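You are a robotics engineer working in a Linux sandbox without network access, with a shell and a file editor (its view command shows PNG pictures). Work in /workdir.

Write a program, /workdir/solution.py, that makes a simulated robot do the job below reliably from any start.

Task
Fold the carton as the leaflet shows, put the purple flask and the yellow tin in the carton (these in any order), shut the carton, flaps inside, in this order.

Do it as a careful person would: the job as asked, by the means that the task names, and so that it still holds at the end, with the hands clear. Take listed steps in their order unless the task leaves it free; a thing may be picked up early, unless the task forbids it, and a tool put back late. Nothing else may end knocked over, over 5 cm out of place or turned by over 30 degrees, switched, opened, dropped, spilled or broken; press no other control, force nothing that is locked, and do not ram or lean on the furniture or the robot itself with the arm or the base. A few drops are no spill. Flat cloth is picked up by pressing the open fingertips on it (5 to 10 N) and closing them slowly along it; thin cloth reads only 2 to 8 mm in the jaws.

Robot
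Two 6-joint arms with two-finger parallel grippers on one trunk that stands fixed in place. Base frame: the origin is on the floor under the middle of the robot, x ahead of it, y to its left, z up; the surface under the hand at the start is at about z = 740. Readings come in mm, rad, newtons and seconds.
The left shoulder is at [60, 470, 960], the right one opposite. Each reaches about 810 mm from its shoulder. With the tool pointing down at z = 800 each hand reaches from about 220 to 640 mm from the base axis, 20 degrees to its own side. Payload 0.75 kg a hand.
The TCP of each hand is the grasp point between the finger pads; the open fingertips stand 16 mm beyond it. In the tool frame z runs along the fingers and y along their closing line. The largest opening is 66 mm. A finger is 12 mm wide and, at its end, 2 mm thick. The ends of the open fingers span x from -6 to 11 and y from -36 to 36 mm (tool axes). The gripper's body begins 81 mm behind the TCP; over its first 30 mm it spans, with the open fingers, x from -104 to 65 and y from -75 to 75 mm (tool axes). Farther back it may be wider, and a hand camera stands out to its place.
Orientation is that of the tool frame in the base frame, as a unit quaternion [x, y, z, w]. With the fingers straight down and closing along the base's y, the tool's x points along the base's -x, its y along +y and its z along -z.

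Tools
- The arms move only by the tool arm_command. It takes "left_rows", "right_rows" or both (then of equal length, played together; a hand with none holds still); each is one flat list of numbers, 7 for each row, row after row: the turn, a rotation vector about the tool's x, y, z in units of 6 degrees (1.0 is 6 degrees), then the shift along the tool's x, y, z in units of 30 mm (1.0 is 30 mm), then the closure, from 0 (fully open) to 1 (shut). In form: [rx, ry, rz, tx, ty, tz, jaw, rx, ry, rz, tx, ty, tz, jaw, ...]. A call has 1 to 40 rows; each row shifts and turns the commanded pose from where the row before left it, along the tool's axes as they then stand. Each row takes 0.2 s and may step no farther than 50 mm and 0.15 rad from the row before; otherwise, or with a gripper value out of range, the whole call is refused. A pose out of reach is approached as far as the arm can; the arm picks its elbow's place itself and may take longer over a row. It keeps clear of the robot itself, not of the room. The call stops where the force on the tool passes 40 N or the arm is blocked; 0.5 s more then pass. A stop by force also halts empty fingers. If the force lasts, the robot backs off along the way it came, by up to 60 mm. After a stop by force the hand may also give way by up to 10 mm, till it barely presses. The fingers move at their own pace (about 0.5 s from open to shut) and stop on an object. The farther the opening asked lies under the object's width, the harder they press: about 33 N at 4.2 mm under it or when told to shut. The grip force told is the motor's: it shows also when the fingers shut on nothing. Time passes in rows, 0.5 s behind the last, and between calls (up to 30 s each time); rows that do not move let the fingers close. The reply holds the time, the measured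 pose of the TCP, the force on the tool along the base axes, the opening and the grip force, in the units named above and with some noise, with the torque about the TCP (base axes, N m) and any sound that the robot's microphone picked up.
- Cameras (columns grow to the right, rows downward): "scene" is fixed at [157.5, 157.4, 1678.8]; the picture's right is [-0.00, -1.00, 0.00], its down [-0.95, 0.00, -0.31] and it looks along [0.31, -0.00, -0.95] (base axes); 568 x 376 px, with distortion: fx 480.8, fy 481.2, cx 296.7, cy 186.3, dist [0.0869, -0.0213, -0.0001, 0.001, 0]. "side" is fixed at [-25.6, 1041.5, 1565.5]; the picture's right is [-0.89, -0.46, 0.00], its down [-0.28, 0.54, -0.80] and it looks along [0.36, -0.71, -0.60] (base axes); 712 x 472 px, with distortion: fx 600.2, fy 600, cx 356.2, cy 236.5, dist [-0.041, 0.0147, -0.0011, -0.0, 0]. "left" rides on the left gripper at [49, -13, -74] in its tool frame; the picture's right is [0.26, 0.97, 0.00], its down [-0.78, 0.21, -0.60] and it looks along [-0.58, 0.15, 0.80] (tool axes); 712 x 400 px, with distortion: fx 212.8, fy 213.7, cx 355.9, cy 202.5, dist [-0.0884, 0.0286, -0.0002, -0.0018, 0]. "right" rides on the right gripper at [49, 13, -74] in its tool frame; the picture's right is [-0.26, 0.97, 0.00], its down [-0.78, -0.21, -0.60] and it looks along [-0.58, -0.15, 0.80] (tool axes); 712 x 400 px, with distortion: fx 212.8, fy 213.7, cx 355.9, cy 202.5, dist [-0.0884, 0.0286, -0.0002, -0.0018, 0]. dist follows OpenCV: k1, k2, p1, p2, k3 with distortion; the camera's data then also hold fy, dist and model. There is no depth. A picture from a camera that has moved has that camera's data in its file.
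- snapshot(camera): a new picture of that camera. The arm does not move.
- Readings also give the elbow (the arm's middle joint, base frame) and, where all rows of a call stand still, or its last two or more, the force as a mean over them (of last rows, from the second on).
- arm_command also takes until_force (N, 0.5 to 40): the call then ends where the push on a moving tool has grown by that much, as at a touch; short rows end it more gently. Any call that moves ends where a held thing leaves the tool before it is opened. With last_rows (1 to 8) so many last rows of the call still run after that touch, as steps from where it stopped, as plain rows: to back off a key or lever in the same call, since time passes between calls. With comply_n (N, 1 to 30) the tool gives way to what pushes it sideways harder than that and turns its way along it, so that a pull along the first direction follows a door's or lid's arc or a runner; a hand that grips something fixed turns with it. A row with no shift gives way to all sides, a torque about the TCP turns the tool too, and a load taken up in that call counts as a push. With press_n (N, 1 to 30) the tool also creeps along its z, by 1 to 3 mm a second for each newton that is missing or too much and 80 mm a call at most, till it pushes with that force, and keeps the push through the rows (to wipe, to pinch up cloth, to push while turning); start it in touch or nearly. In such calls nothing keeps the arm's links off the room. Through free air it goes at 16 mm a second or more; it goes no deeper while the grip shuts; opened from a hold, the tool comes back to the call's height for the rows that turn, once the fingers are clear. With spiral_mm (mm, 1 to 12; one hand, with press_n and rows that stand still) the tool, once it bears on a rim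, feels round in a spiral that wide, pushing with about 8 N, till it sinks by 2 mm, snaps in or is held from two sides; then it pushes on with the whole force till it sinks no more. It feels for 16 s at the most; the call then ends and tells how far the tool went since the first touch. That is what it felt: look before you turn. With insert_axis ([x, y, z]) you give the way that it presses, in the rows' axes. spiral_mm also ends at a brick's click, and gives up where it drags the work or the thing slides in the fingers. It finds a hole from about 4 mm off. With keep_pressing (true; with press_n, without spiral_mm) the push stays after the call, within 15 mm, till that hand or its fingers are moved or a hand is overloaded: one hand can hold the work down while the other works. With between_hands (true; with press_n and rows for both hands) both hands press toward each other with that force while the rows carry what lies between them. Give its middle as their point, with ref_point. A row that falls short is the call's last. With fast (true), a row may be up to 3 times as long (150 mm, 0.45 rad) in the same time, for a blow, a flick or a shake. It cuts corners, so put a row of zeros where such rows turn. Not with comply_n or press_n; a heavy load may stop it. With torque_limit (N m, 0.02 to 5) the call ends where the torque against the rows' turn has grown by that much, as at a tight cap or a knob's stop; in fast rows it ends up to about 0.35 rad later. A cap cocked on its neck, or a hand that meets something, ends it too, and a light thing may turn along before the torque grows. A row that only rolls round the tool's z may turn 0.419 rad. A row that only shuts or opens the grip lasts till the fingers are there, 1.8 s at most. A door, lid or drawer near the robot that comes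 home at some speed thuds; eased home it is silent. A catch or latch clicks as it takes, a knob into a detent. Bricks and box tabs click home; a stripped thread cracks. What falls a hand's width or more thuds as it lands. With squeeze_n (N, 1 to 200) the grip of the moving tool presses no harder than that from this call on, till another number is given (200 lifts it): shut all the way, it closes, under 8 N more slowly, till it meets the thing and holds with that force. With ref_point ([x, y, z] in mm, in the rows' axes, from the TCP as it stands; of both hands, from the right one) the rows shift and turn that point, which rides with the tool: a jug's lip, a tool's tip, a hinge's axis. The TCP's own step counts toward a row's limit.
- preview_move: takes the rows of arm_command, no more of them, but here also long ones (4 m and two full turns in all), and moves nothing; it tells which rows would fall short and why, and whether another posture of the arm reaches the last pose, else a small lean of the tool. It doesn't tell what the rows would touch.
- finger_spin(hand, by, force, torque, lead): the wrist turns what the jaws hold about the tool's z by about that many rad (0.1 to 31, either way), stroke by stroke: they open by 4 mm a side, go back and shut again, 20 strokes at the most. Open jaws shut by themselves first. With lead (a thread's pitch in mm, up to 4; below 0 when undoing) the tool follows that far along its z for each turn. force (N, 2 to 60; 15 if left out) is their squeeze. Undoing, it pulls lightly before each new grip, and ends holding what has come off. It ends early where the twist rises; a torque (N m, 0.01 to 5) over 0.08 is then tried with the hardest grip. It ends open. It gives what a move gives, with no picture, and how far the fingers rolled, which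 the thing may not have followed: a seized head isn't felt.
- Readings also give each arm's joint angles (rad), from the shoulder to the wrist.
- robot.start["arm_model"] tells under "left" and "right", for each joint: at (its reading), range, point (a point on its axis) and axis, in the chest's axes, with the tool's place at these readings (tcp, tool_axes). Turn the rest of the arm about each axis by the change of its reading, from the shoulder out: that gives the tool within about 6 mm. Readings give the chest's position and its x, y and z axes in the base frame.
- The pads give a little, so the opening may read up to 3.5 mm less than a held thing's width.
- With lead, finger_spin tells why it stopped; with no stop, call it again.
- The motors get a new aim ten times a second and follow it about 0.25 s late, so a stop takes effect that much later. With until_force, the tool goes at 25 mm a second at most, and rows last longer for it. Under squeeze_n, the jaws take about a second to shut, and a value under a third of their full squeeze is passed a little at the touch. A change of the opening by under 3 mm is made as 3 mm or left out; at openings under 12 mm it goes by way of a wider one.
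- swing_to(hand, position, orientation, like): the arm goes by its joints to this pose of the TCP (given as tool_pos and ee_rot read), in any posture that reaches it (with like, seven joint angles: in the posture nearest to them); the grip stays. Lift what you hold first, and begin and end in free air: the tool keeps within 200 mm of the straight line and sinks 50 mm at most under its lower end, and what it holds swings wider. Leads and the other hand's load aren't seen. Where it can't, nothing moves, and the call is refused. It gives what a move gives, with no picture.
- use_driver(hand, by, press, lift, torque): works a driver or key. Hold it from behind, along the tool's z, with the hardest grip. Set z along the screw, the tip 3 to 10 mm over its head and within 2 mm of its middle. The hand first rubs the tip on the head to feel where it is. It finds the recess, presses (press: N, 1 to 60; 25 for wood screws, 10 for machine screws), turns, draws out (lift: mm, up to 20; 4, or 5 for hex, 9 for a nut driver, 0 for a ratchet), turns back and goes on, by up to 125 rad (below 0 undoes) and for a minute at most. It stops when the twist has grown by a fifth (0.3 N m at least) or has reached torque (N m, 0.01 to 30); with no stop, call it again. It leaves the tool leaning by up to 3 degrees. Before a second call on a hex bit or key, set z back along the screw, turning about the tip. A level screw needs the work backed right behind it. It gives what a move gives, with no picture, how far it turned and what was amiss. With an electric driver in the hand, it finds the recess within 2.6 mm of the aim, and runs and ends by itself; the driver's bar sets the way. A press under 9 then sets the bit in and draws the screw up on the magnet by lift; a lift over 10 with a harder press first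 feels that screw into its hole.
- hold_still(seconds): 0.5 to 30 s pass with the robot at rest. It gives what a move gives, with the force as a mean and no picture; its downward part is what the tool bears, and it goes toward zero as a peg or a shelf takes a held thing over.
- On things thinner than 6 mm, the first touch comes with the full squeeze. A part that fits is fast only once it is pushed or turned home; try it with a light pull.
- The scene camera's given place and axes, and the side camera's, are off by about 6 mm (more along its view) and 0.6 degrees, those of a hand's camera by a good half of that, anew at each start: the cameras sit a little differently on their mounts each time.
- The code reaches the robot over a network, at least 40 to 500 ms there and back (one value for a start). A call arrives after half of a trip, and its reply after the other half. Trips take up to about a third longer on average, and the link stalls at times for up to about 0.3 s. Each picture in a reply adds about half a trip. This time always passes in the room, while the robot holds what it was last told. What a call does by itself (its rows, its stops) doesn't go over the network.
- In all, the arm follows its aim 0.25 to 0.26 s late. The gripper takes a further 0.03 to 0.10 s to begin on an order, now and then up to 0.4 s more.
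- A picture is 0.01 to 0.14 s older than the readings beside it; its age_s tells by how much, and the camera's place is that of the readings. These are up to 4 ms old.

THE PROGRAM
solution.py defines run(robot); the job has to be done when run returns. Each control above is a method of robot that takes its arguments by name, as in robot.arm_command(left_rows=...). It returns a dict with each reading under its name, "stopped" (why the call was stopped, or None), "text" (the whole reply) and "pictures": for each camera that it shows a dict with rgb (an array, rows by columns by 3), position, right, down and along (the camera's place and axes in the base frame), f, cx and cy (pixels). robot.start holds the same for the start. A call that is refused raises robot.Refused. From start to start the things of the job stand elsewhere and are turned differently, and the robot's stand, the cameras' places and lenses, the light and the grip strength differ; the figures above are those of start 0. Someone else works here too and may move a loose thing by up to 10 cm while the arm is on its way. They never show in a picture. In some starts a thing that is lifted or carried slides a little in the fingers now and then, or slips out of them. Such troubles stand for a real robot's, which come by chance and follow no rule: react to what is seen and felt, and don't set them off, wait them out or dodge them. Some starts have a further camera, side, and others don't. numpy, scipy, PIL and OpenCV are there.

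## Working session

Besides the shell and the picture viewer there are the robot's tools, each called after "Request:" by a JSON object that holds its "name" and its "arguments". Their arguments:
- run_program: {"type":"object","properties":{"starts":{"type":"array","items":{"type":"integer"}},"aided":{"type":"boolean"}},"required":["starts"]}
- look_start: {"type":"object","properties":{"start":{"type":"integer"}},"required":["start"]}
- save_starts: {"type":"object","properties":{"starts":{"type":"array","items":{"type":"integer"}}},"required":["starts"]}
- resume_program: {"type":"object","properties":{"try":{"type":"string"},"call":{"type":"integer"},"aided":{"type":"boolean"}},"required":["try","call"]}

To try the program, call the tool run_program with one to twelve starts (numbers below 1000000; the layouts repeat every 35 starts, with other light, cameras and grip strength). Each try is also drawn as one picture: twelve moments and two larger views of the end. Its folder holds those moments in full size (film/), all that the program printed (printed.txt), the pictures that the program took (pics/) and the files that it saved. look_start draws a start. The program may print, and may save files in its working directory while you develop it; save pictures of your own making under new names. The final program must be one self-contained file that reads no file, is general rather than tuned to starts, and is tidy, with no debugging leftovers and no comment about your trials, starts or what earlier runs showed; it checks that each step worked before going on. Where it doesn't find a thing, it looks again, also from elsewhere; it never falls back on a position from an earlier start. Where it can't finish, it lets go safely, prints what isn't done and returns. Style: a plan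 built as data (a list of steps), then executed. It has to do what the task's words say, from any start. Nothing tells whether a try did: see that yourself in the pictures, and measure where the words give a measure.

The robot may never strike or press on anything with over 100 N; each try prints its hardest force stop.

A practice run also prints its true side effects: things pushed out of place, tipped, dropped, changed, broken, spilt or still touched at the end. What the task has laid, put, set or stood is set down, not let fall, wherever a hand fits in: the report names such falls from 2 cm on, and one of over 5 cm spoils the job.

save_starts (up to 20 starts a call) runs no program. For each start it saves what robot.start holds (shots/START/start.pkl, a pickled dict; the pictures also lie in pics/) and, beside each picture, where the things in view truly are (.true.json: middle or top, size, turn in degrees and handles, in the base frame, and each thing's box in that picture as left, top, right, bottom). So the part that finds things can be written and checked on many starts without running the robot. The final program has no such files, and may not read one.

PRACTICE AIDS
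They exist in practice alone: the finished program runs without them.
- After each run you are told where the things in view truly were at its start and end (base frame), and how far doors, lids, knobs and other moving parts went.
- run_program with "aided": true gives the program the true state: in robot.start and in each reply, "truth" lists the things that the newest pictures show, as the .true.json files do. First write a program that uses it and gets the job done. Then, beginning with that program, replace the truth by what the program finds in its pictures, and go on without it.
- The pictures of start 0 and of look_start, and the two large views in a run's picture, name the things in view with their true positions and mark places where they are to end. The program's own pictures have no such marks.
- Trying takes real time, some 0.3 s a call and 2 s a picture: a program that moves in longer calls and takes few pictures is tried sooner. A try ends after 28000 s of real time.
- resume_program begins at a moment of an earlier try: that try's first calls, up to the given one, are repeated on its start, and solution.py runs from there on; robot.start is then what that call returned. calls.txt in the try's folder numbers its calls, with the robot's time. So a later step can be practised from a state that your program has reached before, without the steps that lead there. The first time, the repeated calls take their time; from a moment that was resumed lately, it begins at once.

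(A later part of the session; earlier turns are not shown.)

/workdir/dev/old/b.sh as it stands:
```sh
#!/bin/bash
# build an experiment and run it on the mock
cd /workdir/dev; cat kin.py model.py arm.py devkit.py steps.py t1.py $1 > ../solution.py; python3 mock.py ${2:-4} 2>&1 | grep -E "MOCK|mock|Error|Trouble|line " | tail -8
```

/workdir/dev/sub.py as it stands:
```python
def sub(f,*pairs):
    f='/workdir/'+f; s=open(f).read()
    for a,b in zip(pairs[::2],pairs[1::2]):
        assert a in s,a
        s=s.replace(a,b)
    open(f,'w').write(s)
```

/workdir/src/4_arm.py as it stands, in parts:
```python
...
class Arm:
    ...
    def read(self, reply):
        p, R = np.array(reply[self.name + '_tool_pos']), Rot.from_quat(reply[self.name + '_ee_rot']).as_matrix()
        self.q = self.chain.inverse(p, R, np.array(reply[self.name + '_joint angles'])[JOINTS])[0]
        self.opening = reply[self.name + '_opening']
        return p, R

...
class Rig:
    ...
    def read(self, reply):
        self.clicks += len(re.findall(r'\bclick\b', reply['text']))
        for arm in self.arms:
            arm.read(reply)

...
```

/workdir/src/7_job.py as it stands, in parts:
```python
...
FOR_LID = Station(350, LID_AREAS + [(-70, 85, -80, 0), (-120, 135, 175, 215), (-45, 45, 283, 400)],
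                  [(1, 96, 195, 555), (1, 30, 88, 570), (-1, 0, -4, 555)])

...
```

```bash
cd /workdir; cat dev/kit.py dev/mock.py dev/lib.py dev/b.sh dev/sheet.py
```

```text
# ================================================================ development only
import pickle, glob, time, traceback
NAMES = {'right side': 'far side', 'left side': 'near side', 'right front ear': 'far front ear', 'left front ear': 'near front ear', 'right back ear': 'far back ear', 'left back ear': 'near back ear', 'front wall': 'front', 'wall top': 'top', 'inner wall': 'inner', 'back wall': 'back', 'lid': 'lid', 'right lid wing': 'far wing', 'left lid wing': 'near wing', 'lid flap': 'flap'}
def ab(n): return ''.join(w[0] for w in n.split()[:-1]) + n.split()[-1]
def fmt(v, d=1): return '(' + ' '.join('%.*f' % (d, x) for x in v) + ')'
def ff(f): return '(%.1f %.1f %.1f)' % (f.x, f.y, f.yaw)
LOG = open('log.txt', 'w', buffering=1)
def log(*a): print(SPY.n, '%.0fs' % SPY.clock, *a, file=LOG)
class Spy:
    def __init__(s, robot):
        s.robot, s.n, s.truth, s.Refused, s.start, s.peak, s.clock, s.shown, s.views = robot, 0, {}, robot.Refused, robot.start, 0, 0, {}, []
        s.note(robot.start)
    def note(s, r):
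        for t in r.get('truth') or []: s.truth[NAMES.get(t['name'][7:], t['name'])] = dict(t, n=s.n)
    def __getattr__(s, name):
        def call(**kw):
            try: r = getattr(s.robot, name)(**kw)
            except s.Refused as e: s.n += 1; log('   ! refused', name, str(e)[:200]); raise
            s.n += 1; s.note(r)
            if name == 'snapshot': s.picture = r['pictures'][kw['camera']]; s.camera = kw['camera']
            else:
                s.clock = r['clock']; s.peak = max(s.peak, *[np.linalg.norm(r[h + '_wrist_force']) for h in HANDS])
                for l in r.get('text', '').split('\n'):
                    if l and not l.startswith(('left_', 'right_', 'chest', 'clock')) and 'joints allow' not in l: log('   !', name, l[:200])
            return r
        return call
    def frame(s, name='carton'):
        t = s.truth.get(name); return t and Frame(*t['centre'][:2], t['yaw'])
    def changes(s):
        out = []
        for k, t in s.truth.items():
            v = (t['now'],) if k in NAMES.values() else (*t['centre'], t['yaw'], t['tilt']) if k in ('carton', 'yellow tin', 'purple flask') else None
            if v and np.abs(np.array(v) - s.shown.get(k, 0)).max() > 1.5: s.shown[k] = np.array(v); out.append(ab(k) + '=' + ','.join('%.0f' % x for x in v))
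        return ' '.join(out)
def felt(a):
    _, R, J, _ = a.chain.forward(a.q); J = (J[:3] + np.cross(J[3:].T, R @ a.tip).T) / 1000; d = np.array([.3, .7, .5, .15, .2, .1])
    return np.linalg.lstsq(J.T / d[:, None], (STIFF * (a.aim - a.q) + a.load) / d, rcond=None)[0]
def wrap(cls, name):
    def deco(fn):
        old = getattr(cls, name); setattr(cls, name, lambda *a, **k: fn(old, *a, **k))
    return deco
@wrap(Rig, 'play')
def _(old, rig, **k):
    moving = [a for a in rig.arms if a.rows]
    try: old(rig, **k)
    finally:
        f = JOB.frame or Frame(0, 0); s = ''
        for a in moving:
            p, R, _ = a.pose(a.q); P = p + R @ (a.tip * [1, a.opening / max(a.gap, 1), 1])
            if P[2] < TABLE + 200: s += f"{a.name[0]}{fmt(f.local(P), 0)} e{fmt((P - a.wish()) @ f.R, 0)} F{fmt(felt(a) @ f.R, 0)} o{a.opening:.1f}/{min(a.gap, a.clench):.0f} "
        c = SPY.changes()
        if s or c: log(' ', s, c, 'PEAK%.0f' % SPY.peak * int(SPY.peak > 34)); SPY.peak = 0
@wrap(Rig, 'pause')
def _(old, rig, t):
    old(rig, t); log('  held', SPY.changes())
def note_view(eyes, view, arm=None):
    SPY.views.append(dict(n=SPY.n, step=STEP, camera=SPY.camera, picture={k: v for k, v in SPY.picture.items() if k != 'rgb'}, pose=(view.p, view.R), q=arm and arm.q, offset=arm and arm.offset, mount=arm and arm.mount, opening=arm and arm.opening,
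        frames={t.name: t.frame and (t.frame.x, t.frame.y, t.frame.yaw) for t in (eyes.carton, eyes.tin, eyes.flask)}, angles=dict(eyes.carton.angles), truth=dict(SPY.truth), measured=[]))
    return view
@wrap(Eyes, 'hand_view')
def _(old, eyes, arm): return note_view(eyes, old(eyes, arm), arm)
@wrap(Eyes, 'fixed_view')
def _(old, eyes, *a): return note_view(eyes, old(eyes, *a))
def against(thing):
    t = SPY.frame(thing.name); f = thing.frame
    if t and thing.name == 'purple flask': t = Frame(*t(0, -12, 0)[:2], t.yaw)
    return ff(f) + (' err' + fmt((f.x - t.x, f.y - t.y, wrapped(f.yaw - t.yaw) * (thing.name != 'yellow tin'))) if t else '')
@wrap(Eyes, 'follow')
def _(old, eyes, view, doubt, unsure=()):
    r = old(eyes, view, doubt, unsure); SPY.views[-1].update(unsure=unsure, fit=r and dict(frame=(r.frame.x, r.frame.y, r.frame.yaw), twist=r.twist))
    log('  look', SPY.camera, against(eyes.carton), r and f'{r.agreed}/{r.denied} tw{fmt(r.twist[:3])}'); return r
@wrap(Eyes, 'spot')
def _(old, eyes, view, thing, *a):
    r = old(eyes, view, thing, *a); log('  spot', SPY.camera, thing.name, against(thing) if r else 'NOT SEEN'); return r
@wrap(Eyes, 'sight')
def _(old, eyes, arm):
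    r = old(eyes, arm)
    if not r: log('  no sighting')
    return r
@wrap(Eyes, 'measure')
def _(old, eyes, view, name, **k):
    r = old(eyes, view, name, **k); t = SPY.truth.get(name); SPY.views[-1]['measured'].append(name)
    log('  measure', name, r, t and ('true %.0f' % t['now'] + '?' * (t['n'] != SPY.n)))
    if TRUE_ANGLES and t: r = eyes.carton.angles[name] = t['now']
    return r
@wrap(Job, 'calibrate')
def _(old, job):
    old(job); log('  calibrated', against(job.eyes.carton), *[fmt(np.degrees(a.offset)) + fmt(a.mount[0] - a.given_mount[0]) for a in job.rig.arms], 'scene', fmt(job.eyes.twist[:3]))
def checkpoint(job, k):
    e = job.eyes; SPY.views and pickle.dump(SPY.views, open('views.pkl', 'wb'))
    pickle.dump(dict(n=SPY.n, truth=SPY.truth, arms=[{k: v for k, v in a.__dict__.items() if k != 'chain'} for a in job.rig.arms], twist=e.twist, free=e.free, angles=e.carton.angles, lead=job.lead, clicks=job.rig.clicks,
        frames=[t.frame and (t.frame.x, t.frame.y, t.frame.yaw) for t in (e.carton, e.tin, e.flask)]), open(f'state{k}.pkl', 'wb'))
def restore(job, folder, k):
    st = pickle.load(open(f'{folder}/state{k}.pkl', 'rb')); e = job.eyes; SPY.n, SPY.truth = st['n'], st['truth']
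    for a, d in zip(job.rig.arms, st['arms']): a.__dict__.update(d)
    e.twist, e.free, job.lead, job.rig.clicks = st['twist'], st['free'], st['lead'], st['clicks']; e.carton.angles.update(st['angles'])
    for t, f in zip((e.carton, e.tin, e.flask), st['frames']): t.frame = f and Frame(*f)
_print = print
def print(*a, **k):
    if 'file' not in k: log('  >>', *a)
    _print(*a, **k)
def run(robot):
    global SPY, JOB, STEP
    SPY = Spy(robot); first = 0
    if RESUME: SPY.start = pickle.load(open(f'/workdir/runs/{RESUME[0]}/start.pkl', 'rb'))
    pickle.dump(SPY.start, open('start.pkl', 'wb'))
    JOB = job = Job(SPY)
    if RESUME: restore(job, '/workdir/runs/' + RESUME[0], RESUME[1]); first = RESUME[1]
    if hasattr(robot, 'attach'): robot.attach(globals())
    try:
        for STEP, step in list(enumerate(PLAN))[first:LAST + 1]:
            checkpoint(job, STEP); log('STEP', STEP, step.name)
            if not attempt(job, step): print('FAILED', STEP, step.name); break
        else: STEP += 1; checkpoint(job, STEP); print('ok to', STEP)
        if not hasattr(robot, 'attach'): job.park(*job.rig.arms); job.eyes.fixed_view()
        SPY.shown = {}; print('END', SPY.changes())
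    except Exception: log(traceback.format_exc()); raise
    finally: pickle.dump(SPY.views, open('views.pkl', 'wb'))
"""contact-free stand-in for the robot: catches crashes, reach problems and near misses before a real try"""
import sys,pickle,glob,json,os,numpy as np,cv2
from scipy.spatial.transform import Rotation as Rot
from scipy.spatial import cKDTree
def box(x,y,z,n=12): return np.array([(a,b,c) for a in np.linspace(*x,2+int((x[1]-x[0])/n)) for b in np.linspace(*y,2+int((y[1]-y[0])/n)) for c in np.linspace(*z,2+int((z[1]-z[0])/n))])
D405=np.array([(-100-12*u+36*v,y,-88-18*u-23*v) for u in(0,.5,1) for v in np.linspace(0,1,5) for y in(-21,-7,7,21)])
BODY=np.vstack([box((-21,21),(-75,75),(-100,-81),9),box((20,65),(-22,22),(-88,-70),9),D405,box((-70,-28),(-18,18),(-135,-118)),box((-30,30),(-30,30),(-235,-100),15)])
class Mock:
    class Refused(Exception): pass
    def __init__(s,st):
        s.start=pickle.load(open(f'/workdir/shots/{st}/start.pkl','rb'));s.T={}
        for f in glob.glob(f'/workdir/shots/{st}/pics/*.true.json'):
            t=json.load(open(f))
            for x in (t if isinstance(t,list) else t['things']): s.T[x['name']]=x
        s.start.setdefault('text','');s.t=0;s.worst={};s.notes=[]
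    def attach(s,g):
        s.g=g;job=s.job=g['JOB'];eyes=job.eyes;s.arms={a.name:a for a in job.rig.arms};Frame=g['Frame']
        s.q={h:a.q for h,a in s.arms.items()};s.cmd={h:a.sent[:2] for h,a in s.arms.items()}
        s.true={n:Frame(*s.T[n]['centre'][:2],s.T[n]['yaw']) for n in('carton','yellow tin','purple flask')}
        f=s.true['purple flask'];s.true['purple flask']=Frame(*f(0,-12,0)[:2],f.yaw)
        view=g['View'](s.start['pictures']['scene']);view.table|=g['grown']((view.light<-.55)&~view.purple,2)>0
        def spot(v,t,*a):
            if t.frame is None or t.name!='carton': t.frame=s.true[t.name]
            return True
        def seen(*a): job.rig.play(); s.t+=.5; return view
        want={'top':63,'inner':15,'flap':50,'back':19,'far wing':98,'near wing':98}
        def measure(v,n,**k): eyes.carton.angles[n]=want.get(n,87); return eyes.carton.angles[n]
        eyes.spot,eyes.fixed_view,eyes.hand_view,eyes.look,eyes.measure=spot,seen,seen,seen,measure
        eyes.sight=lambda arm:(seen(),g['Sighting'](arm,0,0,0,0,0))[1]
        g['calibrate']=lambda *a:eyes.carton.frame;g['fit']=lambda *a,**k:g['Fit'](eyes.carton.frame,0,np.zeros(6),0,0,0,0)
        carry=job.carry
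        def carried(arm,tilt,item,path):
            way=arm.pose(arm.aim)[1][:,2];flip=way@item.frame.R[:,1]*-arm.side<0
            s.true[item.name]=Frame(*path[-1][:2],180*flip);s.notes.append('%s%s%d(%.0f,%.0f)'%(item.name[0],arm.name[0].upper(),tilt,*path[-1][:2]));carry(arm,tilt,item,path)
        job.carry=carried
        slide=g['Job'].slide
        s.last=None
    def note(s,key,value,limit):
        if value<limit and value<s.worst.get((s.g['STEP'],key),1e9): s.worst[s.g['STEP'],key]=value
    def reply(s):
        r={k:v for k,v in s.start.items() if k not in('pictures','arm_model')}; r.update(text='click',stopped=None,clock=s.t,pictures={})
        f=s.job.frame
        if f and f is not s.last: s.last=f; s.notes.append('C%d(%.0f,%.0f)'%(s.g['STEP'],f.x,f.y))
        for h,a in s.arms.items():
            p,R=a.chain.forward(a.aim)[:2]; r[h+'_joint angles']=np.insert(a.aim,2,0).tolist(); r[h+'_tool_pos']=p.tolist(); r[h+'_ee_rot']=Rot.from_matrix(R).as_quat().tolist(); r[h+'_opening']=a.gap+2*(s.g['STEP'] in(4,6,10,15,16) and 50<a.gap<57)
        return r
    def swing_to(s,hand,position,orientation,like=None):
        s.cmd[hand]=(np.array(position),Rot.from_quat(orientation).as_matrix()); s.t+=1; return s.reply()
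    def arm_command(s,left_rows=None,right_rows=None,**kw):
        rows={h:np.reshape(r,(-1,7)) for h,r in(('left',left_rows),('right',right_rows)) if r is not None};n=len(next(iter(rows.values())));assert n<=40 and all(len(r)==n for r in rows.values())
        for k in range(n):
            for h in rows:
                r=rows[h][k];ch=s.arms[h].chain;p,R=s.cmd[h]; assert np.linalg.norm(r[:3])*np.radians(6)<=.15 and np.linalg.norm(r[3:6])*30<=50 and 0<=r[6]<=1,(h,r)
                s.cmd[h]=(p+R@r[3:6]*30,R@Rot.from_rotvec(np.radians(6)*r[:3]).as_matrix()); q,e=ch.inverse(*s.cmd[h],s.q[h])
                s.note('reach '+h[0],-e,-1);s.note('jump '+h[0],-np.abs(q-s.q[h]).max()*100,-30);s.note('q5 '+h[0],q[4]*100,25);s.q[h]=q
            if k%2==0 or k==n-1:
                B={}
                for h,a in s.arms.items():
                    p,R=a.chain.forward(s.q[h]+s.g['SAG']*a.chain.weight(s.q[h]))[:2];B[h]=p+np.vstack([BODY,s.g['FINGER']+[0,15,0],(s.g['FINGER']+[0,15,0])*[1,-1,1]])@R.T
                    if h in rows: near=B[h][B[h][:,2]<836];s.note('platform '+h[0],near[:,0].min()-178 if len(near) else 99,12)
                if np.linalg.norm(s.cmd['left'][0]-s.cmd['right'][0])<330:
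                    d,i=cKDTree(B['left']).query(B['right']);j=d.argmin();s.note('hands',d[j],18)
                    if os.environ.get('V') and d[j]<18:
                        PT=np.vstack([BODY,s.g['FINGER'],s.g['FINGER']]);print(s.g['STEP'],s.g['SPY'].n,k,'%.0f'%d[j],*[s.job.frame.local(s.cmd[h][0]).round() for h in s.arms],PT[i[j]].round(),PT[j].round())
        s.t+=.2*n+.8; return s.reply()
    def hold_still(s,seconds): s.t+=seconds; return s.reply()
if __name__=='__main__':
    os.makedirs('/workdir/tmp/mock',exist_ok=True); os.chdir('/workdir/tmp/mock')
    for st in map(int,sys.argv[1:]):
        g={};exec(compile(open('/workdir/solution.py').read(),'/workdir/solution.py','exec'),g);m=Mock(st);out=[]
        g['_print']=lambda *a,**k:out.append(' '.join(map(str,a))) if 'file' not in k else print(*a,**k)
        g['run'](m);print(st,'%.0fs'%m.t,*m.notes,*[o for o in dict.fromkeys(out) if not o.startswith(('END','ok to'))],'|',*['%d:%s=%.0f'%(*k,v) for k,v in m.worst.items()],flush=True)
        f=m.job.eyes.free;cv2.imwrite(f'free{st}.png',f[::-1,::-1]*np.uint8(255))
import sys,pickle,glob,json,time
for f in sorted(glob.glob('/workdir/src/[1-9]_*.py')): exec(compile(open(f).read(),f,'exec'))
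sys.path.insert(0,'/workdir/dev')
from sheet import sheet
np.set_printoptions(suppress=True,precision=2,linewidth=200)
def shot(st):
    d=pickle.load(open(f'/workdir/shots/{st}/start.pkl','rb'));T={}
    for f in glob.glob(f'/workdir/shots/{st}/pics/*.true.json'):
        t=json.load(open(f)); t=t if isinstance(t,list) else t['things']
        for x in t: T[x['name']]=x
    return d,T
def tf(t): return Frame(*t['centre'][:2],t['yaw'])
def overlay(view,thing,frame,angles=None,twist=None,im=None,col=(0,0,255)):
    if im is None: im=np.clip(view.rgb[...,::-1],0,255).astype(np.uint8).copy()
    for u in view.project(frame(thing.shape(angles)[1]),twist):
        if abs(u).max()<2000: cv2.circle(im,tuple(np.round(u*8).astype(int).tolist()),5,col,-1,cv2.LINE_AA,3)
    return im
def classes(v):
    im=np.zeros((*v.size,3),np.uint8)
    for m,c in((v.pale,(200,200,200)),(v.table,(0,130,0)),(v.card,(0,110,220)),(v.yellow,(0,255,255)),(v.purple,(255,0,200))): im[m]=c
    return im
#!/bin/bash
# dev build: b.sh [LAST] [TRUE_ANGLES] [RESUME] [extra.py]
cd /workdir; { cat src/[1-9]_*.py; echo "LAST, TRUE_ANGLES, RESUME = ${1:-99}, ${2:-False}, ${3:-None}"; cat dev/kit.py $4; } > solution.py; python3 -m py_compile solution.py
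import sys,cv2,numpy as np,glob,os
def sheet(files,out,cols=2,w=712,h=None):
    ims=[]
    for f in files:
        im=cv2.imread(f) if isinstance(f,str) else f
        s=w/im.shape[1]; im=cv2.resize(im,None,fx=s,fy=s,interpolation=cv2.INTER_AREA if s<1 else cv2.INTER_CUBIC)
        if isinstance(f,str): cv2.putText(im,os.path.basename(f)[:-4],(5,20),0,0.6,(0,0,255),2)
        ims.append(im)
    rows=[]
    for i in range(0,len(ims),cols):
        r=ims[i:i+cols]; H=max(x.shape[0] for x in r)
        row=np.zeros((H,w*cols,3),np.uint8)
        for k,x in enumerate(r): row[:x.shape[0],k*w:k*w+x.shape[1]]=x[:,:w]
        rows.append(row)
    cv2.imwrite(out,np.vstack(rows))
if __name__=='__main__':
    run=glob.glob(f'/workdir/runs/{int(sys.argv[1]):03d}_*')[0]
    pat=sys.argv[2] if len(sys.argv)>2 else '*'
    cols=int(sys.argv[3]) if len(sys.argv)>3 else 2
    w=int(sys.argv[4]) if len(sys.argv)>4 else 712
    lo=int(sys.argv[5]) if len(sys.argv)>5 else 1
    hi=int(sys.argv[6]) if len(sys.argv)>6 else 9999
    fs=[f for f in sorted(glob.glob(f'{run}/pics/*_{pat}.png')) if lo<=int(os.path.basename(f).split('_')[0])<=hi]
    print([os.path.basename(f) for f in fs])
    sheet(fs,'/workdir/tmp/s.png',cols,w)
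```

```bash
cd /workdir; python3 - <<'E'
exec(open('dev/sub.py').read())
sub('src/7_job.py',"[(1, 96, 195, 555), (1, 30, 88, 570), (-1, 0, -4, 555)])","[(1, 96, 195, 555), (1, 30, 88, 570), (1, 130, 153, 566), (-1, 0, -4, 555)])")
E
dev/b.sh; (python3 dev/mock.py 6 13 15 0 8 & python3 dev/mock.py 17 11 3 9 4; wait)
```

```text
17 936s C1(344,109) C3(310,108) C5(370,76) C9(286,44) C14(362,-20) yR24(335,7) pL18(392,-20) | 1:q5 l=24 3:q5 l=20 6:platform l=12 11:jump r=-32 15:hands=10 20:hands=15
6 940s C1(324,-52) yL24(534,84) C3(310,-52) C5(370,-56) C9(286,-8) C14(354,-48) yL24(327,-21) pR18(384,-48) | 6:platform r=11 11:jump r=-32 15:hands=10 15:platform l=9 20:hands=16
11 919s C1(330,-158) C3(310,-156) C5(370,-80) C9(290,-76) C14(362,-24) yR12(335,3) pL18(392,-24) | 6:platform r=12 15:hands=10 20:hands=15
13 954s C1(298,-48) pL12(530,164) yR12(538,-220) C3(306,-48) C5(370,-68) C9(290,-64) C14(358,-32) yR12(331,-5) pL18(388,-32) | 6:platform r=11 15:hands=10 20:hands=15
3 952s C1(315,-132) pR30(570,-200) yR18(534,-84) C3(310,-120) C5(370,-76) C9(290,-68) C14(362,-24) yR12(335,3) pR12(392,-24) | 6:platform r=12 15:hands=10 20:hands=15
15 920s C1(319,6) yR12(538,-176) pL42(542,100) C3(310,-44) C5(370,-44) yR12(343,-17) pL24(400,-44) | 6:platform r=11 15:hands=10 20:hands=16
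9 968s C1(447,53) pR12(530,-172) C3(310,56) C5(370,56) C9(294,20) C14(362,-20) yL36(558,128) yL18(335,7) pR12(392,-20) | 6:platform l=11 11:jump r=-31 15:hands=10 20:hands=15
0 944s C1(420,178) yR18(538,-92) C3(310,176) C5(370,80) C9(370,-4) yR12(343,23) pL42(570,152) pL18(400,-4) | 6:platform l=12 15:hands=10 20:hands=14
4 931s C1(344,-38) pR36(526,-68) C3(310,-48) C5(366,-96) C9(290,-64) C14(354,-8) yR12(327,19) pR24(384,-8) | 6:platform r=8 15:hands=10 15:platform l=9 20:hands=14
8 953s C1(405,112) C3(310,112) C5(370,76) C9(282,48) C14(362,-20) yR36(526,-72) yR12(335,7) pL24(392,-20) | 6:platform l=12 11:jump r=-33 15:hands=10 20:hands=15
```

```bash
cd /workdir; dev/b.sh 6 True
```

```text
(no output)
```

Request:
{"name": "run_program", "arguments": {"starts": [0,3,4,9,17], "aided": true}}

```text
start 0: the program crashed; ended at 0 s after 0 calls; force stops 0; side effects: none; picture: runs/055_start0/film.png
truly, at the start (base frame, mm): carton middle [420.0, 178.0, 741.0], turned -11.0 degrees; purple flask middle [596.0, 128.0, 753.0], turned 160.0 degrees; carton inside top [420.0, 179.0, 743.0], turned -11.0 degrees; yellow tin middle [474.0, -46.0, 753.0], turned 18.0 degrees; carton inner wall middle [394.0, 43.0, 741.0], turned to 0.0 degrees (shut 90.0, open 0.0); carton left front ear middle [303.0, 105.0, 741.0], turned to 0.0 degrees (shut 90.0, open 0.0); carton wall top middle [398.0, 64.0, 741.0], turned to 0.0 degrees (shut 90.0, open 0.0); carton front wall middle [402.0, 86.0, 741.0], turned to -0.0 degrees (shut 90.0, open 0.0); carton left back ear middle [339.0, 288.0, 741.0], turned to 0.0 degrees (shut 90.0, open 0.0); large gear middle [275.0, -215.0, 752.0], turned 90.0 degrees; carton left lid wing middle [366.0, 376.0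, 741.0], turned to 0.0 degrees (shut 90.0, open 0.0); carton back wall middle [438.0, 269.0, 741.0], turned to -0.0 degrees (shut 90.0, open 0.0); carton left side middle [321.0, 197.0, 741.0], turned to 0.0 degrees (shut 90.0, open 0.0); carton lid middle [455.0, 356.0, 741.0], turned to 0.0 degrees (shut 90.0, open 0.0); battery cell middle [400.0, -222.0, 752.0], turned -90.0 degrees; carton right front ear middle [501.0, 66.0, 741.0], turned to 0.0 degrees (shut 90.0, open 0.0)
truly, at the end (base frame, mm): carton middle [420.0, 178.0, 741.0], turned -11.0 degrees; purple flask middle [596.0, 128.0, 753.0], turned 160.0 degrees; carton inside top [420.0, 179.0, 743.0], turned -11.0 degrees; yellow tin middle [474.0, -46.0, 753.0], turned 18.0 degrees; carton inner wall middle [394.0, 43.0, 741.0], turned to 0.0 degrees (shut 90.0, open 0.0); carton left front ear middle [303.0, 105.0, 741.0], turned to 0.0 degrees (shut 90.0, open 0.0); carton wall top middle [398.0, 64.0, 741.0], turned to 0.0 degrees (shut 90.0, open 0.0); carton front wall middle [402.0, 86.0, 741.0], turned to -0.0 degrees (shut 90.0, open 0.0); carton left back ear middle [339.0, 288.0, 741.0], turned to 0.0 degrees (shut 90.0, open 0.0); large gear middle [275.0, -215.0, 752.0], turned 90.0 degrees; carton left lid wing middle [366.0, 376.0, 741.0], turned to 0.0 degrees (shut 90.0, open 0.0); carton back wall middle [438.0, 269.0, 741.0], turned to -0.0 degrees (shut 90.0, open 0.0); carton left side middle [321.0, 197.0, 741.0], turned to 0.0 degrees (shut 90.0, open 0.0); carton lid middle [455.0, 356.0, 741.0], turned to 0.0 degrees (shut 90.0, open 0.0); battery cell middle [400.0, -222.0, 752.0], turned -90.0 degrees; carton right front ear middle [501.0, 66.0, 741.0], turned to 0.0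 degrees (shut 90.0, open 0.0)
truly, parts that move: carton inner wall turns from 90 (shut) to 0 (open) degrees: 0 at the start, 0 to 0 on the way, 0 at the end; carton left front ear turns from 90 (shut) to 0 (open) degrees: 0 at the start, 0 to 0 on the way, 0 at the end; carton wall top turns from 90 (shut) to 0 (open) degrees: 0 at the start, 0 to 0 on the way, 0 at the end; carton front wall turns from 90 (shut) to 0 (open) degrees: -0 at the start, -0 to -0 on the way, -0 at the end; carton left back ear turns from 90 (shut) to 0 (open) degrees: 0 at the start, 0 to 0 on the way, 0 at the end; carton left lid wing turns from 90 (shut) to 0 (open) degrees: 0 at the start, 0 to 0 on the way, 0 at the end; carton back wall turns from 90 (shut) to 0 (open) degrees: -0 at the start, -0 to -0 on the way, -0 at the end; carton left side turns from 90 (shut) to 0 (open) degrees: 0 at the start, 0 to 0 on the way, 0 at the end
Traceback (most recent call last):
  File "solution.py", line 1654, in run
    if hasattr(robot, 'attach'): robot.attach(globals())
                                 ~~~~~~~~~~~~^^^^^^^^^^^
TypeError: Robot.__getattr__.<locals>.call() takes 0 positional arguments but 1 was given

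start 3: the program crashed; ended at 0 s after 0 calls; force stops 0; side effects: none; picture: runs/055_start3/film.png
truly, at the start (base frame, mm): carton middle [315.0, -132.0, 741.0], turned 5.0 degrees; purple flask middle [508.0, 47.0, 753.0], turned -54.0 degrees; carton inside top [315.0, -130.0, 743.0], turned 5.0 degrees; yellow tin middle [510.0, -106.0, 753.0], turned 103.0 degrees; carton right lid wing middle [391.0, 59.0, 741.0], turned to 0.0 degrees (shut 90.0, open 0.0); carton lid middle [300.0, 48.0, 741.0], turned to 0.0 degrees (shut 90.0, open 0.0); carton lid flap middle [293.0, 132.0, 741.0], turned to 0.0 degrees (shut 90.0, open 0.0); battery cell middle [460.0, -372.0, 752.0], turned -90.0 degrees; carton back wall middle [307.0, -39.0, 741.0], turned to -0.0 degrees (shut 90.0, open 0.0); carton right back ear middle [408.0, -32.0, 741.0], turned to 0.0 degrees (shut 90.0, open 0.0); carton right front ear middle [423.0, -218.0, 741.0], turned to 0.0 degrees (shut 90.0, open 0.0); battery cell middle [350.0, -372.0, 752.0], turned -90.0 degrees; carton left lid wing middle [209.0, 43.0, 741.0], turned to 0.0 degrees (shut 90.0, open 0.0); carton inner wall middle [327.0, -269.0, 741.0], turned to 0.0 degrees (shut 90.0, open 0.0); parts board middle [405.0, -400.0, 743.0], turned -90.0 degrees; carton wall top middle [325.0, -247.0, 741.0], turned to 0.0 degrees (shut 90.0, open 0.0)
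truly, at the end (base frame, mm): carton middle [315.0, -132.0, 741.0], turned 5.0 degrees; purple flask middle [508.0, 47.0, 753.0], turned -54.0 degrees; carton inside top [315.0, -130.0, 743.0], turned 5.0 degrees; yellow tin middle [510.0, -106.0, 753.0], turned 103.0 degrees; carton right lid wing middle [391.0, 59.0, 741.0], turned to 0.0 degrees (shut 90.0, open 0.0); carton lid middle [300.0, 48.0, 741.0], turned to 0.0 degrees (shut 90.0, open 0.0); carton lid flap middle [293.0, 132.0, 741.0], turned to 0.0 degrees (shut 90.0, open 0.0); battery cell middle [460.0, -372.0, 752.0], turned -90.0 degrees; carton back wall middle [307.0, -39.0, 741.0], turned to -0.0 degrees (shut 90.0, open 0.0); carton right back ear middle [408.0, -32.0, 741.0], turned to 0.0 degrees (shut 90.0, open 0.0); carton right front ear middle [423.0, -218.0, 741.0], turned to 0.0 degrees (shut 90.0, open 0.0); battery cell middle [350.0, -372.0, 752.0], turned -90.0 degrees; carton left lid wing middle [209.0, 43.0, 741.0], turned to 0.0 degrees (shut 90.0, open 0.0); carton inner wall middle [327.0, -269.0, 741.0], turned to 0.0 degrees (shut 90.0, open 0.0); parts board middle [405.0, -400.0, 743.0], turned -90.0 degrees; carton wall top middle [325.0, -247.0, 741.0], turned to 0.0 degrees (shut 90.0, open 0.0)
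truly, parts that move: carton right lid wing turns from 90 (shut) to 0 (open) degrees: 0 at the start, 0 to 0 on the way, 0 at the end; carton lid turns from 90 (shut) to 0 (open) degrees: 0 at the start, 0 to 0 on the way, 0 at the end; carton lid flap turns from 90 (shut) to 0 (open) degrees: 0 at the start, 0 to 0 on the way, 0 at the end; carton back wall turns from 90 (shut) to 0 (open) degrees: -0 at the start, -0 to -0 on the way, -0 at the end; carton right back ear turns from 90 (shut) to 0 (open) degrees: 0 at the start, 0 to 0 on the way, 0 at the end; carton right front ear turns from 90 (shut) to 0 (open) degrees: 0 at the start, 0 to 0 on the way, 0 at the end; carton left lid wing turns from 90 (shut) to 0 (open) degrees: 0 at the start, 0 to 0 on the way, 0 at the end; carton inner wall turns from 90 (shut) to 0 (open) degrees: 0 at the start, 0 to 0 on the way, 0 at the end
Traceback (most recent call last):
  File "solution.py", line 1654, in run
    if hasattr(robot, 'attach'): robot.attach(globals())
                                 ~~~~~~~~~~~~^^^^^^^^^^^
TypeError: Robot.__getattr__.<locals>.call() takes 0 positional arguments but 1 was given

start 4: the program crashed; ended at 0 s after 0 calls; force stops 0; side effects: none; picture: runs/055_start4/film.png
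truly, at the start (base frame, mm): carton middle [344.0, -38.0, 741.0], turned 6.0 degrees; purple flask middle [524.0, 21.0, 753.0], turned 123.0 degrees; carton inside top [344.0, -36.0, 743.0], turned 6.0 degrees; yellow tin middle [525.0, -186.0, 753.0], turned -146.0 degrees; carton lid middle [324.0, 142.0, 741.0], turned to 0.0 degrees (shut 90.0, open 0.0); carton back wall middle [334.0, 55.0, 741.0], turned to -0.0 degrees (shut 90.0, open 0.0); carton right lid wing middle [414.0, 155.0, 741.0], turned to 0.0 degrees (shut 90.0, open 0.0); carton left lid wing middle [233.0, 135.0, 741.0], turned to 0.0 degrees (shut 90.0, open 0.0); carton right back ear middle [434.0, 65.0, 741.0], turned to 0.0 degrees (shut 90.0, open 0.0); carton lid flap middle [314.0, 225.0, 741.0], turned to 0.0 degrees (shut 90.0, open 0.0); carton inner wall middle [360.0, -175.0, 741.0], turned to 0.0 degrees (shut 90.0, open 0.0); carton left back ear middle [234.0, 43.0, 741.0], turned to 0.0 degrees (shut 90.0, open 0.0); carton wall top middle [357.0, -153.0, 741.0], turned to 0.0 degrees (shut 90.0, open 0.0); carton front wall middle [355.0, -130.0, 741.0], turned to -0.0 degrees (shut 90.0, open 0.0); carton left front ear middle [255.0, -143.0, 741.0], turned to 0.0 degrees (shut 90.0, open 0.0); battery cell middle [350.0, -372.0, 752.0], turned -90.0 degrees
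truly, at the end (base frame, mm): carton middle [344.0, -38.0, 741.0], turned 6.0 degrees; purple flask middle [524.0, 21.0, 753.0], turned 123.0 degrees; carton inside top [344.0, -36.0, 743.0], turned 6.0 degrees; yellow tin middle [525.0, -186.0, 753.0], turned -146.0 degrees; carton lid middle [324.0, 142.0, 741.0], turned to 0.0 degrees (shut 90.0, open 0.0); carton back wall middle [334.0, 55.0, 741.0], turned to -0.0 degrees (shut 90.0, open 0.0); carton right lid wing middle [414.0, 155.0, 741.0], turned to 0.0 degrees (shut 90.0, open 0.0); carton left lid wing middle [233.0, 135.0, 741.0], turned to 0.0 degrees (shut 90.0, open 0.0); carton right back ear middle [434.0, 65.0, 741.0], turned to 0.0 degrees (shut 90.0, open 0.0); carton lid flap middle [314.0, 225.0, 741.0], turned to 0.0 degrees (shut 90.0, open 0.0); carton inner wall middle [360.0, -175.0, 741.0], turned to 0.0 degrees (shut 90.0, open 0.0); carton left back ear middle [234.0, 43.0, 741.0], turned to 0.0 degrees (shut 90.0, open 0.0); carton wall top middle [357.0, -153.0, 741.0], turned to 0.0 degrees (shut 90.0, open 0.0); carton front wall middle [355.0, -130.0, 741.0], turned to -0.0 degrees (shut 90.0, open 0.0); carton left front ear middle [255.0, -143.0, 741.0], turned to 0.0 degrees (shut 90.0, open 0.0); battery cell middle [350.0, -372.0, 752.0], turned -90.0 degrees
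truly, parts that move: carton lid turns from 90 (shut) to 0 (open) degrees: 0 at the start, 0 to 0 on the way, 0 at the end; carton back wall turns from 90 (shut) to 0 (open) degrees: -0 at the start, -0 to -0 on the way, -0 at the end; carton right lid wing turns from 90 (shut) to 0 (open) degrees: 0 at the start, 0 to 0 on the way, 0 at the end; carton left lid wing turns from 90 (shut) to 0 (open) degrees: 0 at the start, 0 to 0 on the way, 0 at the end; carton right back ear turns from 90 (shut) to 0 (open) degrees: 0 at the start, 0 to 0 on the way, 0 at the end; carton lid flap turns from 90 (shut) to 0 (open) degrees: 0 at the start, 0 to 0 on the way, 0 at the end; carton inner wall turns from 90 (shut) to 0 (open) degrees: 0 at the start, 0 to 0 on the way, 0 at the end; carton left back ear turns from 90 (shut) to 0 (open) degrees: 0 at the start, 0 to 0 on the way, 0 at the end
Traceback (most recent call last):
  File "solution.py", line 1654, in run
    if hasattr(robot, 'attach'): robot.attach(globals())
                                 ~~~~~~~~~~~~^^^^^^^^^^^
TypeError: Robot.__getattr__.<locals>.call() takes 0 positional arguments but 1 was given

start 9: the program crashed; ended at 0 s after 0 calls; force stops 0; side effects: none; picture: runs/055_start9/film.png
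truly, at the start (base frame, mm): carton middle [447.0, 53.0, 741.0], turned -3.0 degrees; purple flask middle [513.0, -157.0, 753.0], turned 30.0 degrees; carton inside top [447.0, 55.0, 743.0], turned -3.0 degrees; yellow tin middle [638.0, 87.0, 753.0], turned -114.0 degrees; purple t-shirt middle [484.0, 659.0, 758.0], its own corners (two of the hem, then the upper outer ends) [[267.0, 773.0, 742.0], [317.0, 477.0, 742.0], [582.0, 414.0, 743.0], [599.0, 803.0, 748.0]], the middle of its top edge [651.0, 667.0, 747.0], 34% lying open; large gear middle [325.0, -315.0, 752.0], turned 90.0 degrees; carton left front ear middle [342.0, -35.0, 741.0], turned to 0.0 degrees (shut 90.0, open 0.0); carton inner wall middle [439.0, -84.0, 741.0], turned to 0.0 degrees (shut 90.0, open 0.0); carton wall top middle [440.0, -62.0, 741.0], turned to 0.0 degrees (shut 90.0, open 0.0); carton front wall middle [442.0, -40.0, 741.0], turned to -0.0 degrees (shut 90.0, open 0.0); battery cell middle [450.0, -322.0, 752.0], turned -90.0 degrees; blue gear middle [325.0, -395.0, 750.0], turned 90.0 degrees; orange roller middle [422.0, -390.0, 755.0], turned 180.0 degrees; carton left side middle [347.0, 59.0, 741.0], turned to 0.0 degrees (shut 90.0, open 0.0); carton right front ear middle [542.0, -47.0, 741.0], turned to 0.0 degrees (shut 90.0, open 0.0); orange roller middle [476.0, -390.0, 755.0], turned 0.0 degrees
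truly, at the end (base frame, mm): carton middle [447.0, 53.0, 741.0], turned -3.0 degrees; purple flask middle [513.0, -157.0, 753.0], turned 30.0 degrees; carton inside top [447.0, 55.0, 743.0], turned -3.0 degrees; yellow tin middle [638.0, 87.0, 753.0], turned -114.0 degrees; purple t-shirt middle [484.0, 659.0, 758.0], its own corners (two of the hem, then the upper outer ends) [[267.0, 773.0, 742.0], [317.0, 477.0, 742.0], [582.0, 414.0, 743.0], [599.0, 803.0, 748.0]], the middle of its top edge [651.0, 667.0, 747.0], 34% lying open; large gear middle [325.0, -315.0, 752.0], turned 90.0 degrees; carton left front ear middle [342.0, -35.0, 741.0], turned to 0.0 degrees (shut 90.0, open 0.0); carton inner wall middle [439.0, -84.0, 741.0], turned to 0.0 degrees (shut 90.0, open 0.0); carton wall top middle [440.0, -62.0, 741.0], turned to 0.0 degrees (shut 90.0, open 0.0); carton front wall middle [442.0, -40.0, 741.0], turned to -0.0 degrees (shut 90.0, open 0.0); battery cell middle [450.0, -322.0, 752.0], turned -90.0 degrees; blue gear middle [325.0, -395.0, 750.0], turned 90.0 degrees; orange roller middle [422.0, -390.0, 755.0], turned 180.0 degrees; carton left side middle [347.0, 59.0, 741.0], turned to 0.0 degrees (shut 90.0, open 0.0); carton right front ear middle [542.0, -47.0, 741.0], turned to 0.0 degrees (shut 90.0, open 0.0); orange roller middle [476.0, -390.0, 755.0], turned 0.0 degrees
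truly, parts that move: carton left front ear turns from 90 (shut) to 0 (open) degrees: 0 at the start, 0 to 0 on the way, 0 at the end; carton inner wall turns from 90 (shut) to 0 (open) degrees: 0 at the start, 0 to 0 on the way, 0 at the end; carton wall top turns from 90 (shut) to 0 (open) degrees: 0 at the start, 0 to 0 on the way, 0 at the end; carton front wall turns from 90 (shut) to 0 (open) degrees: -0 at the start, -0 to -0 on the way, -0 at the end; carton left side turns from 90 (shut) to 0 (open) degrees: 0 at the start, 0 to 0 on the way, 0 at the end; carton right front ear turns from 90 (shut) to 0 (open) degrees: 0 at the start, 0 to 0 on the way, 0 at the end
Traceback (most recent call last):
  File "solution.py", line 1654, in run
    if hasattr(robot, 'attach'): robot.attach(globals())
                                 ~~~~~~~~~~~~^^^^^^^^^^^
TypeError: Robot.__getattr__.<locals>.call() takes 0 positional arguments but 1 was given

start 17: the program crashed; ended at 0 s after 0 calls; force stops 0; side effects: none; picture: runs/055_start17/film.png
truly, at the start (base frame, mm): carton middle [344.0, 109.0, 741.0], turned 33.0 degrees; purple flask middle [544.0, 219.0, 753.0], turned -83.0 degrees; carton inside top [343.0, 110.0, 743.0], turned 33.0 degrees; yellow tin middle [527.0, -5.0, 753.0], turned -14.0 degrees; carton left front ear middle [312.0, -25.0, 741.0], turned to 0.0 degrees (shut 90.0, open 0.0); large gear middle [275.0, -215.0, 752.0], turned 90.0 degrees; carton left side middle [260.0, 53.0, 741.0], turned to 0.0 degrees (shut 90.0, open 0.0); carton right back ear middle [377.0, 241.0, 741.0], turned to 0.0 degrees (shut 90.0, open 0.0); carton back wall middle [293.0, 187.0, 741.0], turned to -0.0 degrees (shut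 90.0, open 0.0); carton right lid wing middle [319.0, 312.0, 741.0], turned to 0.0 degrees (shut 90.0, open 0.0); carton wall top middle [408.0, 12.0, 741.0], turned to 0.0 degrees (shut 90.0, open 0.0); carton inner wall middle [420.0, -6.0, 741.0], turned to 0.0 degrees (shut 90.0, open 0.0); carton front wall middle [395.0, 31.0, 741.0], turned to -0.0 degrees (shut 90.0, open 0.0); carton lid middle [245.0, 260.0, 741.0], turned to -0.0 degrees (shut 90.0, open 0.0); carton right side middle [428.0, 164.0, 741.0], turned to 0.0 degrees (shut 90.0, open 0.0); battery cell middle [400.0, -222.0, 752.0], turned -90.0 degrees
truly, at the end (base frame, mm): carton middle [344.0, 109.0, 741.0], turned 33.0 degrees; purple flask middle [544.0, 219.0, 753.0], turned -83.0 degrees; carton inside top [343.0, 110.0, 743.0], turned 33.0 degrees; yellow tin middle [527.0, -5.0, 753.0], turned -14.0 degrees; carton left front ear middle [312.0, -25.0, 741.0], turned to 0.0 degrees (shut 90.0, open 0.0); large gear middle [275.0, -215.0, 752.0], turned 90.0 degrees; carton left side middle [260.0, 53.0, 741.0], turned to 0.0 degrees (shut 90.0, open 0.0); carton right back ear middle [377.0, 241.0, 741.0], turned to 0.0 degrees (shut 90.0, open 0.0); carton back wall middle [293.0, 187.0, 741.0], turned to -0.0 degrees (shut 90.0, open 0.0); carton right lid wing middle [319.0, 312.0, 741.0], turned to 0.0 degrees (shut 90.0, open 0.0); carton wall top middle [408.0, 12.0, 741.0], turned to 0.0 degrees (shut 90.0, open 0.0); carton inner wall middle [420.0, -6.0, 741.0], turned to 0.0 degrees (shut 90.0, open 0.0); carton front wall middle [395.0, 31.0, 741.0], turned to -0.0 degrees (shut 90.0, open 0.0); carton lid middle [245.0, 260.0, 741.0], turned to -0.0 degrees (shut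 90.0, open 0.0); carton right side middle [428.0, 164.0, 741.0], turned to 0.0 degrees (shut 90.0, open 0.0); battery cell middle [400.0, -222.0, 752.0], turned -90.0 degrees
truly, parts that move: carton left front ear turns from 90 (shut) to 0 (open) degrees: 0 at the start, 0 to 0 on the way, 0 at the end; carton left side turns from 90 (shut) to 0 (open) degrees: 0 at the start, 0 to 0 on the way, 0 at the end; carton right back ear turns from 90 (shut) to 0 (open) degrees: 0 at the start, 0 to 0 on the way, 0 at the end; carton back wall turns from 90 (shut) to 0 (open) degrees: -0 at the start, -0 to -0 on the way, -0 at the end; carton right lid wing turns from 90 (shut) to 0 (open) degrees: 0 at the start, 0 to 0 on the way, 0 at the end; carton wall top turns from 90 (shut) to 0 (open) degrees: 0 at the start, 0 to 0 on the way, 0 at the end; carton inner wall turns from 90 (shut) to 0 (open) degrees: 0 at the start, 0 to 0 on the way, 0 at the end; carton front wall turns from 90 (shut) to 0 (open) degrees: -0 at the start, -0 to -0 on the way, -0 at the end
Traceback (most recent call last):
  File "solution.py", line 1654, in run
    if hasattr(robot, 'attach'): robot.attach(globals())
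                                 ~~~~~~~~~~~~^^^^^^^^^^^
TypeError: Robot.__getattr__.<locals>.call() takes 0 positional arguments but 1 was given
```

```bash
cd /workdir; sed -i "s/hasattr(robot, 'attach')/type(robot).__name__ == 'Mock'/; s/if not type(robot).__name__ == 'Mock'/if type(robot).__name__ != 'Mock'/" dev/kit.py; grep -n "Mock" dev/kit.py; dev/b.sh 6 True
```

```text
111:    if type(robot).__name__ == 'Mock': robot.attach(globals())
117:        if type(robot).__name__ != 'Mock': job.park(*job.rig.arms); job.eyes.fixed_view()
```

Request:
{"name": "run_program", "arguments": {"starts": [0], "aided": true}}

```text
start 0: the program ran to its end; ended at 401 s after 156 calls; force stops 0; side effects: none; picture: runs/056_start0/film.png
truly, at the start (base frame, mm): carton middle [420.0, 178.0, 741.0], turned -11.0 degrees; purple flask middle [596.0, 128.0, 753.0], turned 160.0 degrees; carton inside top [420.0, 179.0, 743.0], turned -11.0 degrees; yellow tin middle [474.0, -46.0, 753.0], turned 18.0 degrees; carton inner wall middle [394.0, 43.0, 741.0], turned to 0.0 degrees (shut 90.0, open 0.0); carton left front ear middle [303.0, 105.0, 741.0], turned to 0.0 degrees (shut 90.0, open 0.0); carton wall top middle [398.0, 64.0, 741.0], turned to 0.0 degrees (shut 90.0, open 0.0); carton front wall middle [402.0, 86.0, 741.0], turned to -0.0 degrees (shut 90.0, open 0.0); carton left back ear middle [339.0, 288.0, 741.0], turned to 0.0 degrees (shut 90.0, open 0.0); large gear middle [275.0, -215.0, 752.0], turned 90.0 degrees; carton left lid wing middle [366.0, 376.0, 741.0], turned to 0.0 degrees (shut 90.0, open 0.0); carton back wall middle [438.0, 269.0, 741.0], turned to -0.0 degrees (shut 90.0, open 0.0); carton left side middle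 [321.0, 197.0, 741.0], turned to 0.0 degrees (shut 90.0, open 0.0); carton lid middle [455.0, 356.0, 741.0], turned to 0.0 degrees (shut 90.0, open 0.0); battery cell middle [400.0, -222.0, 752.0], turned -90.0 degrees; carton right front ear middle [501.0, 66.0, 741.0], turned to 0.0 degrees (shut 90.0, open 0.0)
truly, at the end (base frame, mm): carton middle [296.0, 195.0, 742.0], turned -5.0 degrees; purple flask middle [596.0, 128.0, 753.0], turned 160.0 degrees; carton inside top [296.0, 197.0, 743.0], turned -5.0 degrees; yellow tin middle [532.0, -85.0, 753.0], turned 18.0 degrees; carton lid flap middle [319.0, 459.0, 741.0], turned to 0.0 degrees (shut 90.0, open 0.0); speed knob middle [275.0, -525.0, 750.0], turned 90.0 degrees; carton lid middle [312.0, 376.0, 741.0], turned to -0.0 degrees (shut 90.0, open 0.0); turntable base middle [439.0, -445.0, 764.0], turned -90.0 degrees; brass pinion middle [275.0, -360.0, 750.0], turned 90.0 degrees; carton right lid wing middle [403.0, 371.0, 742.0], turned to 0.0 degrees (shut 90.0, open 0.0); carton left lid wing middle [221.0, 386.0, 742.0], turned to 0.0 degrees (shut 90.0, open 0.0); orange roller middle [372.0, -290.0, 755.0], turned 180.0 degrees; blue gear middle [275.0, -295.0, 750.0], turned 90.0 degrees; carton back wall middle [304.0, 288.0, 742.0], turned to -0.0 degrees (shut 90.0, open 0.0); orange roller middle [426.0, -290.0, 755.0], turned 0.0 degrees; carton right back ear middle [404.0, 279.0, 742.0], turned to 0.2 degrees (shut 90.0, open 0.0)
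truly, parts that move: carton inner wall turns from 90 (shut) to 0 (open) degrees: 0 at the start, 0 to 0 on the way, 0 at the end; carton left front ear turns from 90 (shut) to 0 (open) degrees: 0 at the start, 0 to 0 on the way, -0 at the end; carton wall top turns from 90 (shut) to 0 (open) degrees: 0 at the start, 0 to 0 on the way, -0 at the end; carton front wall turns from 90 (shut) to 0 (open) degrees: -0 at the start, -0 to 0.3 on the way, 0.2 at the end; carton left back ear turns from 90 (shut) to 0 (open) degrees: 0 at the start, 0 to 0.3 on the way, 0.3 at the end; carton left lid wing turns from 90 (shut) to 0 (open) degrees: 0 at the start, 0 to 0 on the way, 0 at the end; carton back wall turns from 90 (shut) to 0 (open) degrees: -0 at the start, -0 to 0.1 on the way, -0 at the end; carton left side turns from 90 (shut) to 0 (open) degrees: 0 at the start, 0 to 0.3 on the way, 0.3 at the end
Trouble with "slide the blank to where its far side is in reach": the carton does not slide to its place
Trouble with "slide the blank to where its far side is in reach": the carton does not slide to its place
Trouble with "slide the blank to where its far side is in reach": the carton does not slide to its place
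Trouble with "slide the blank to where its far side is in reach": the carton does not slide to its place
FAILED 3 slide the blank to where its far side is in reach
END carton=296,195,742,-5,0 pflask=596,128,753,160,0 ytin=532,-85,753,18,0
```

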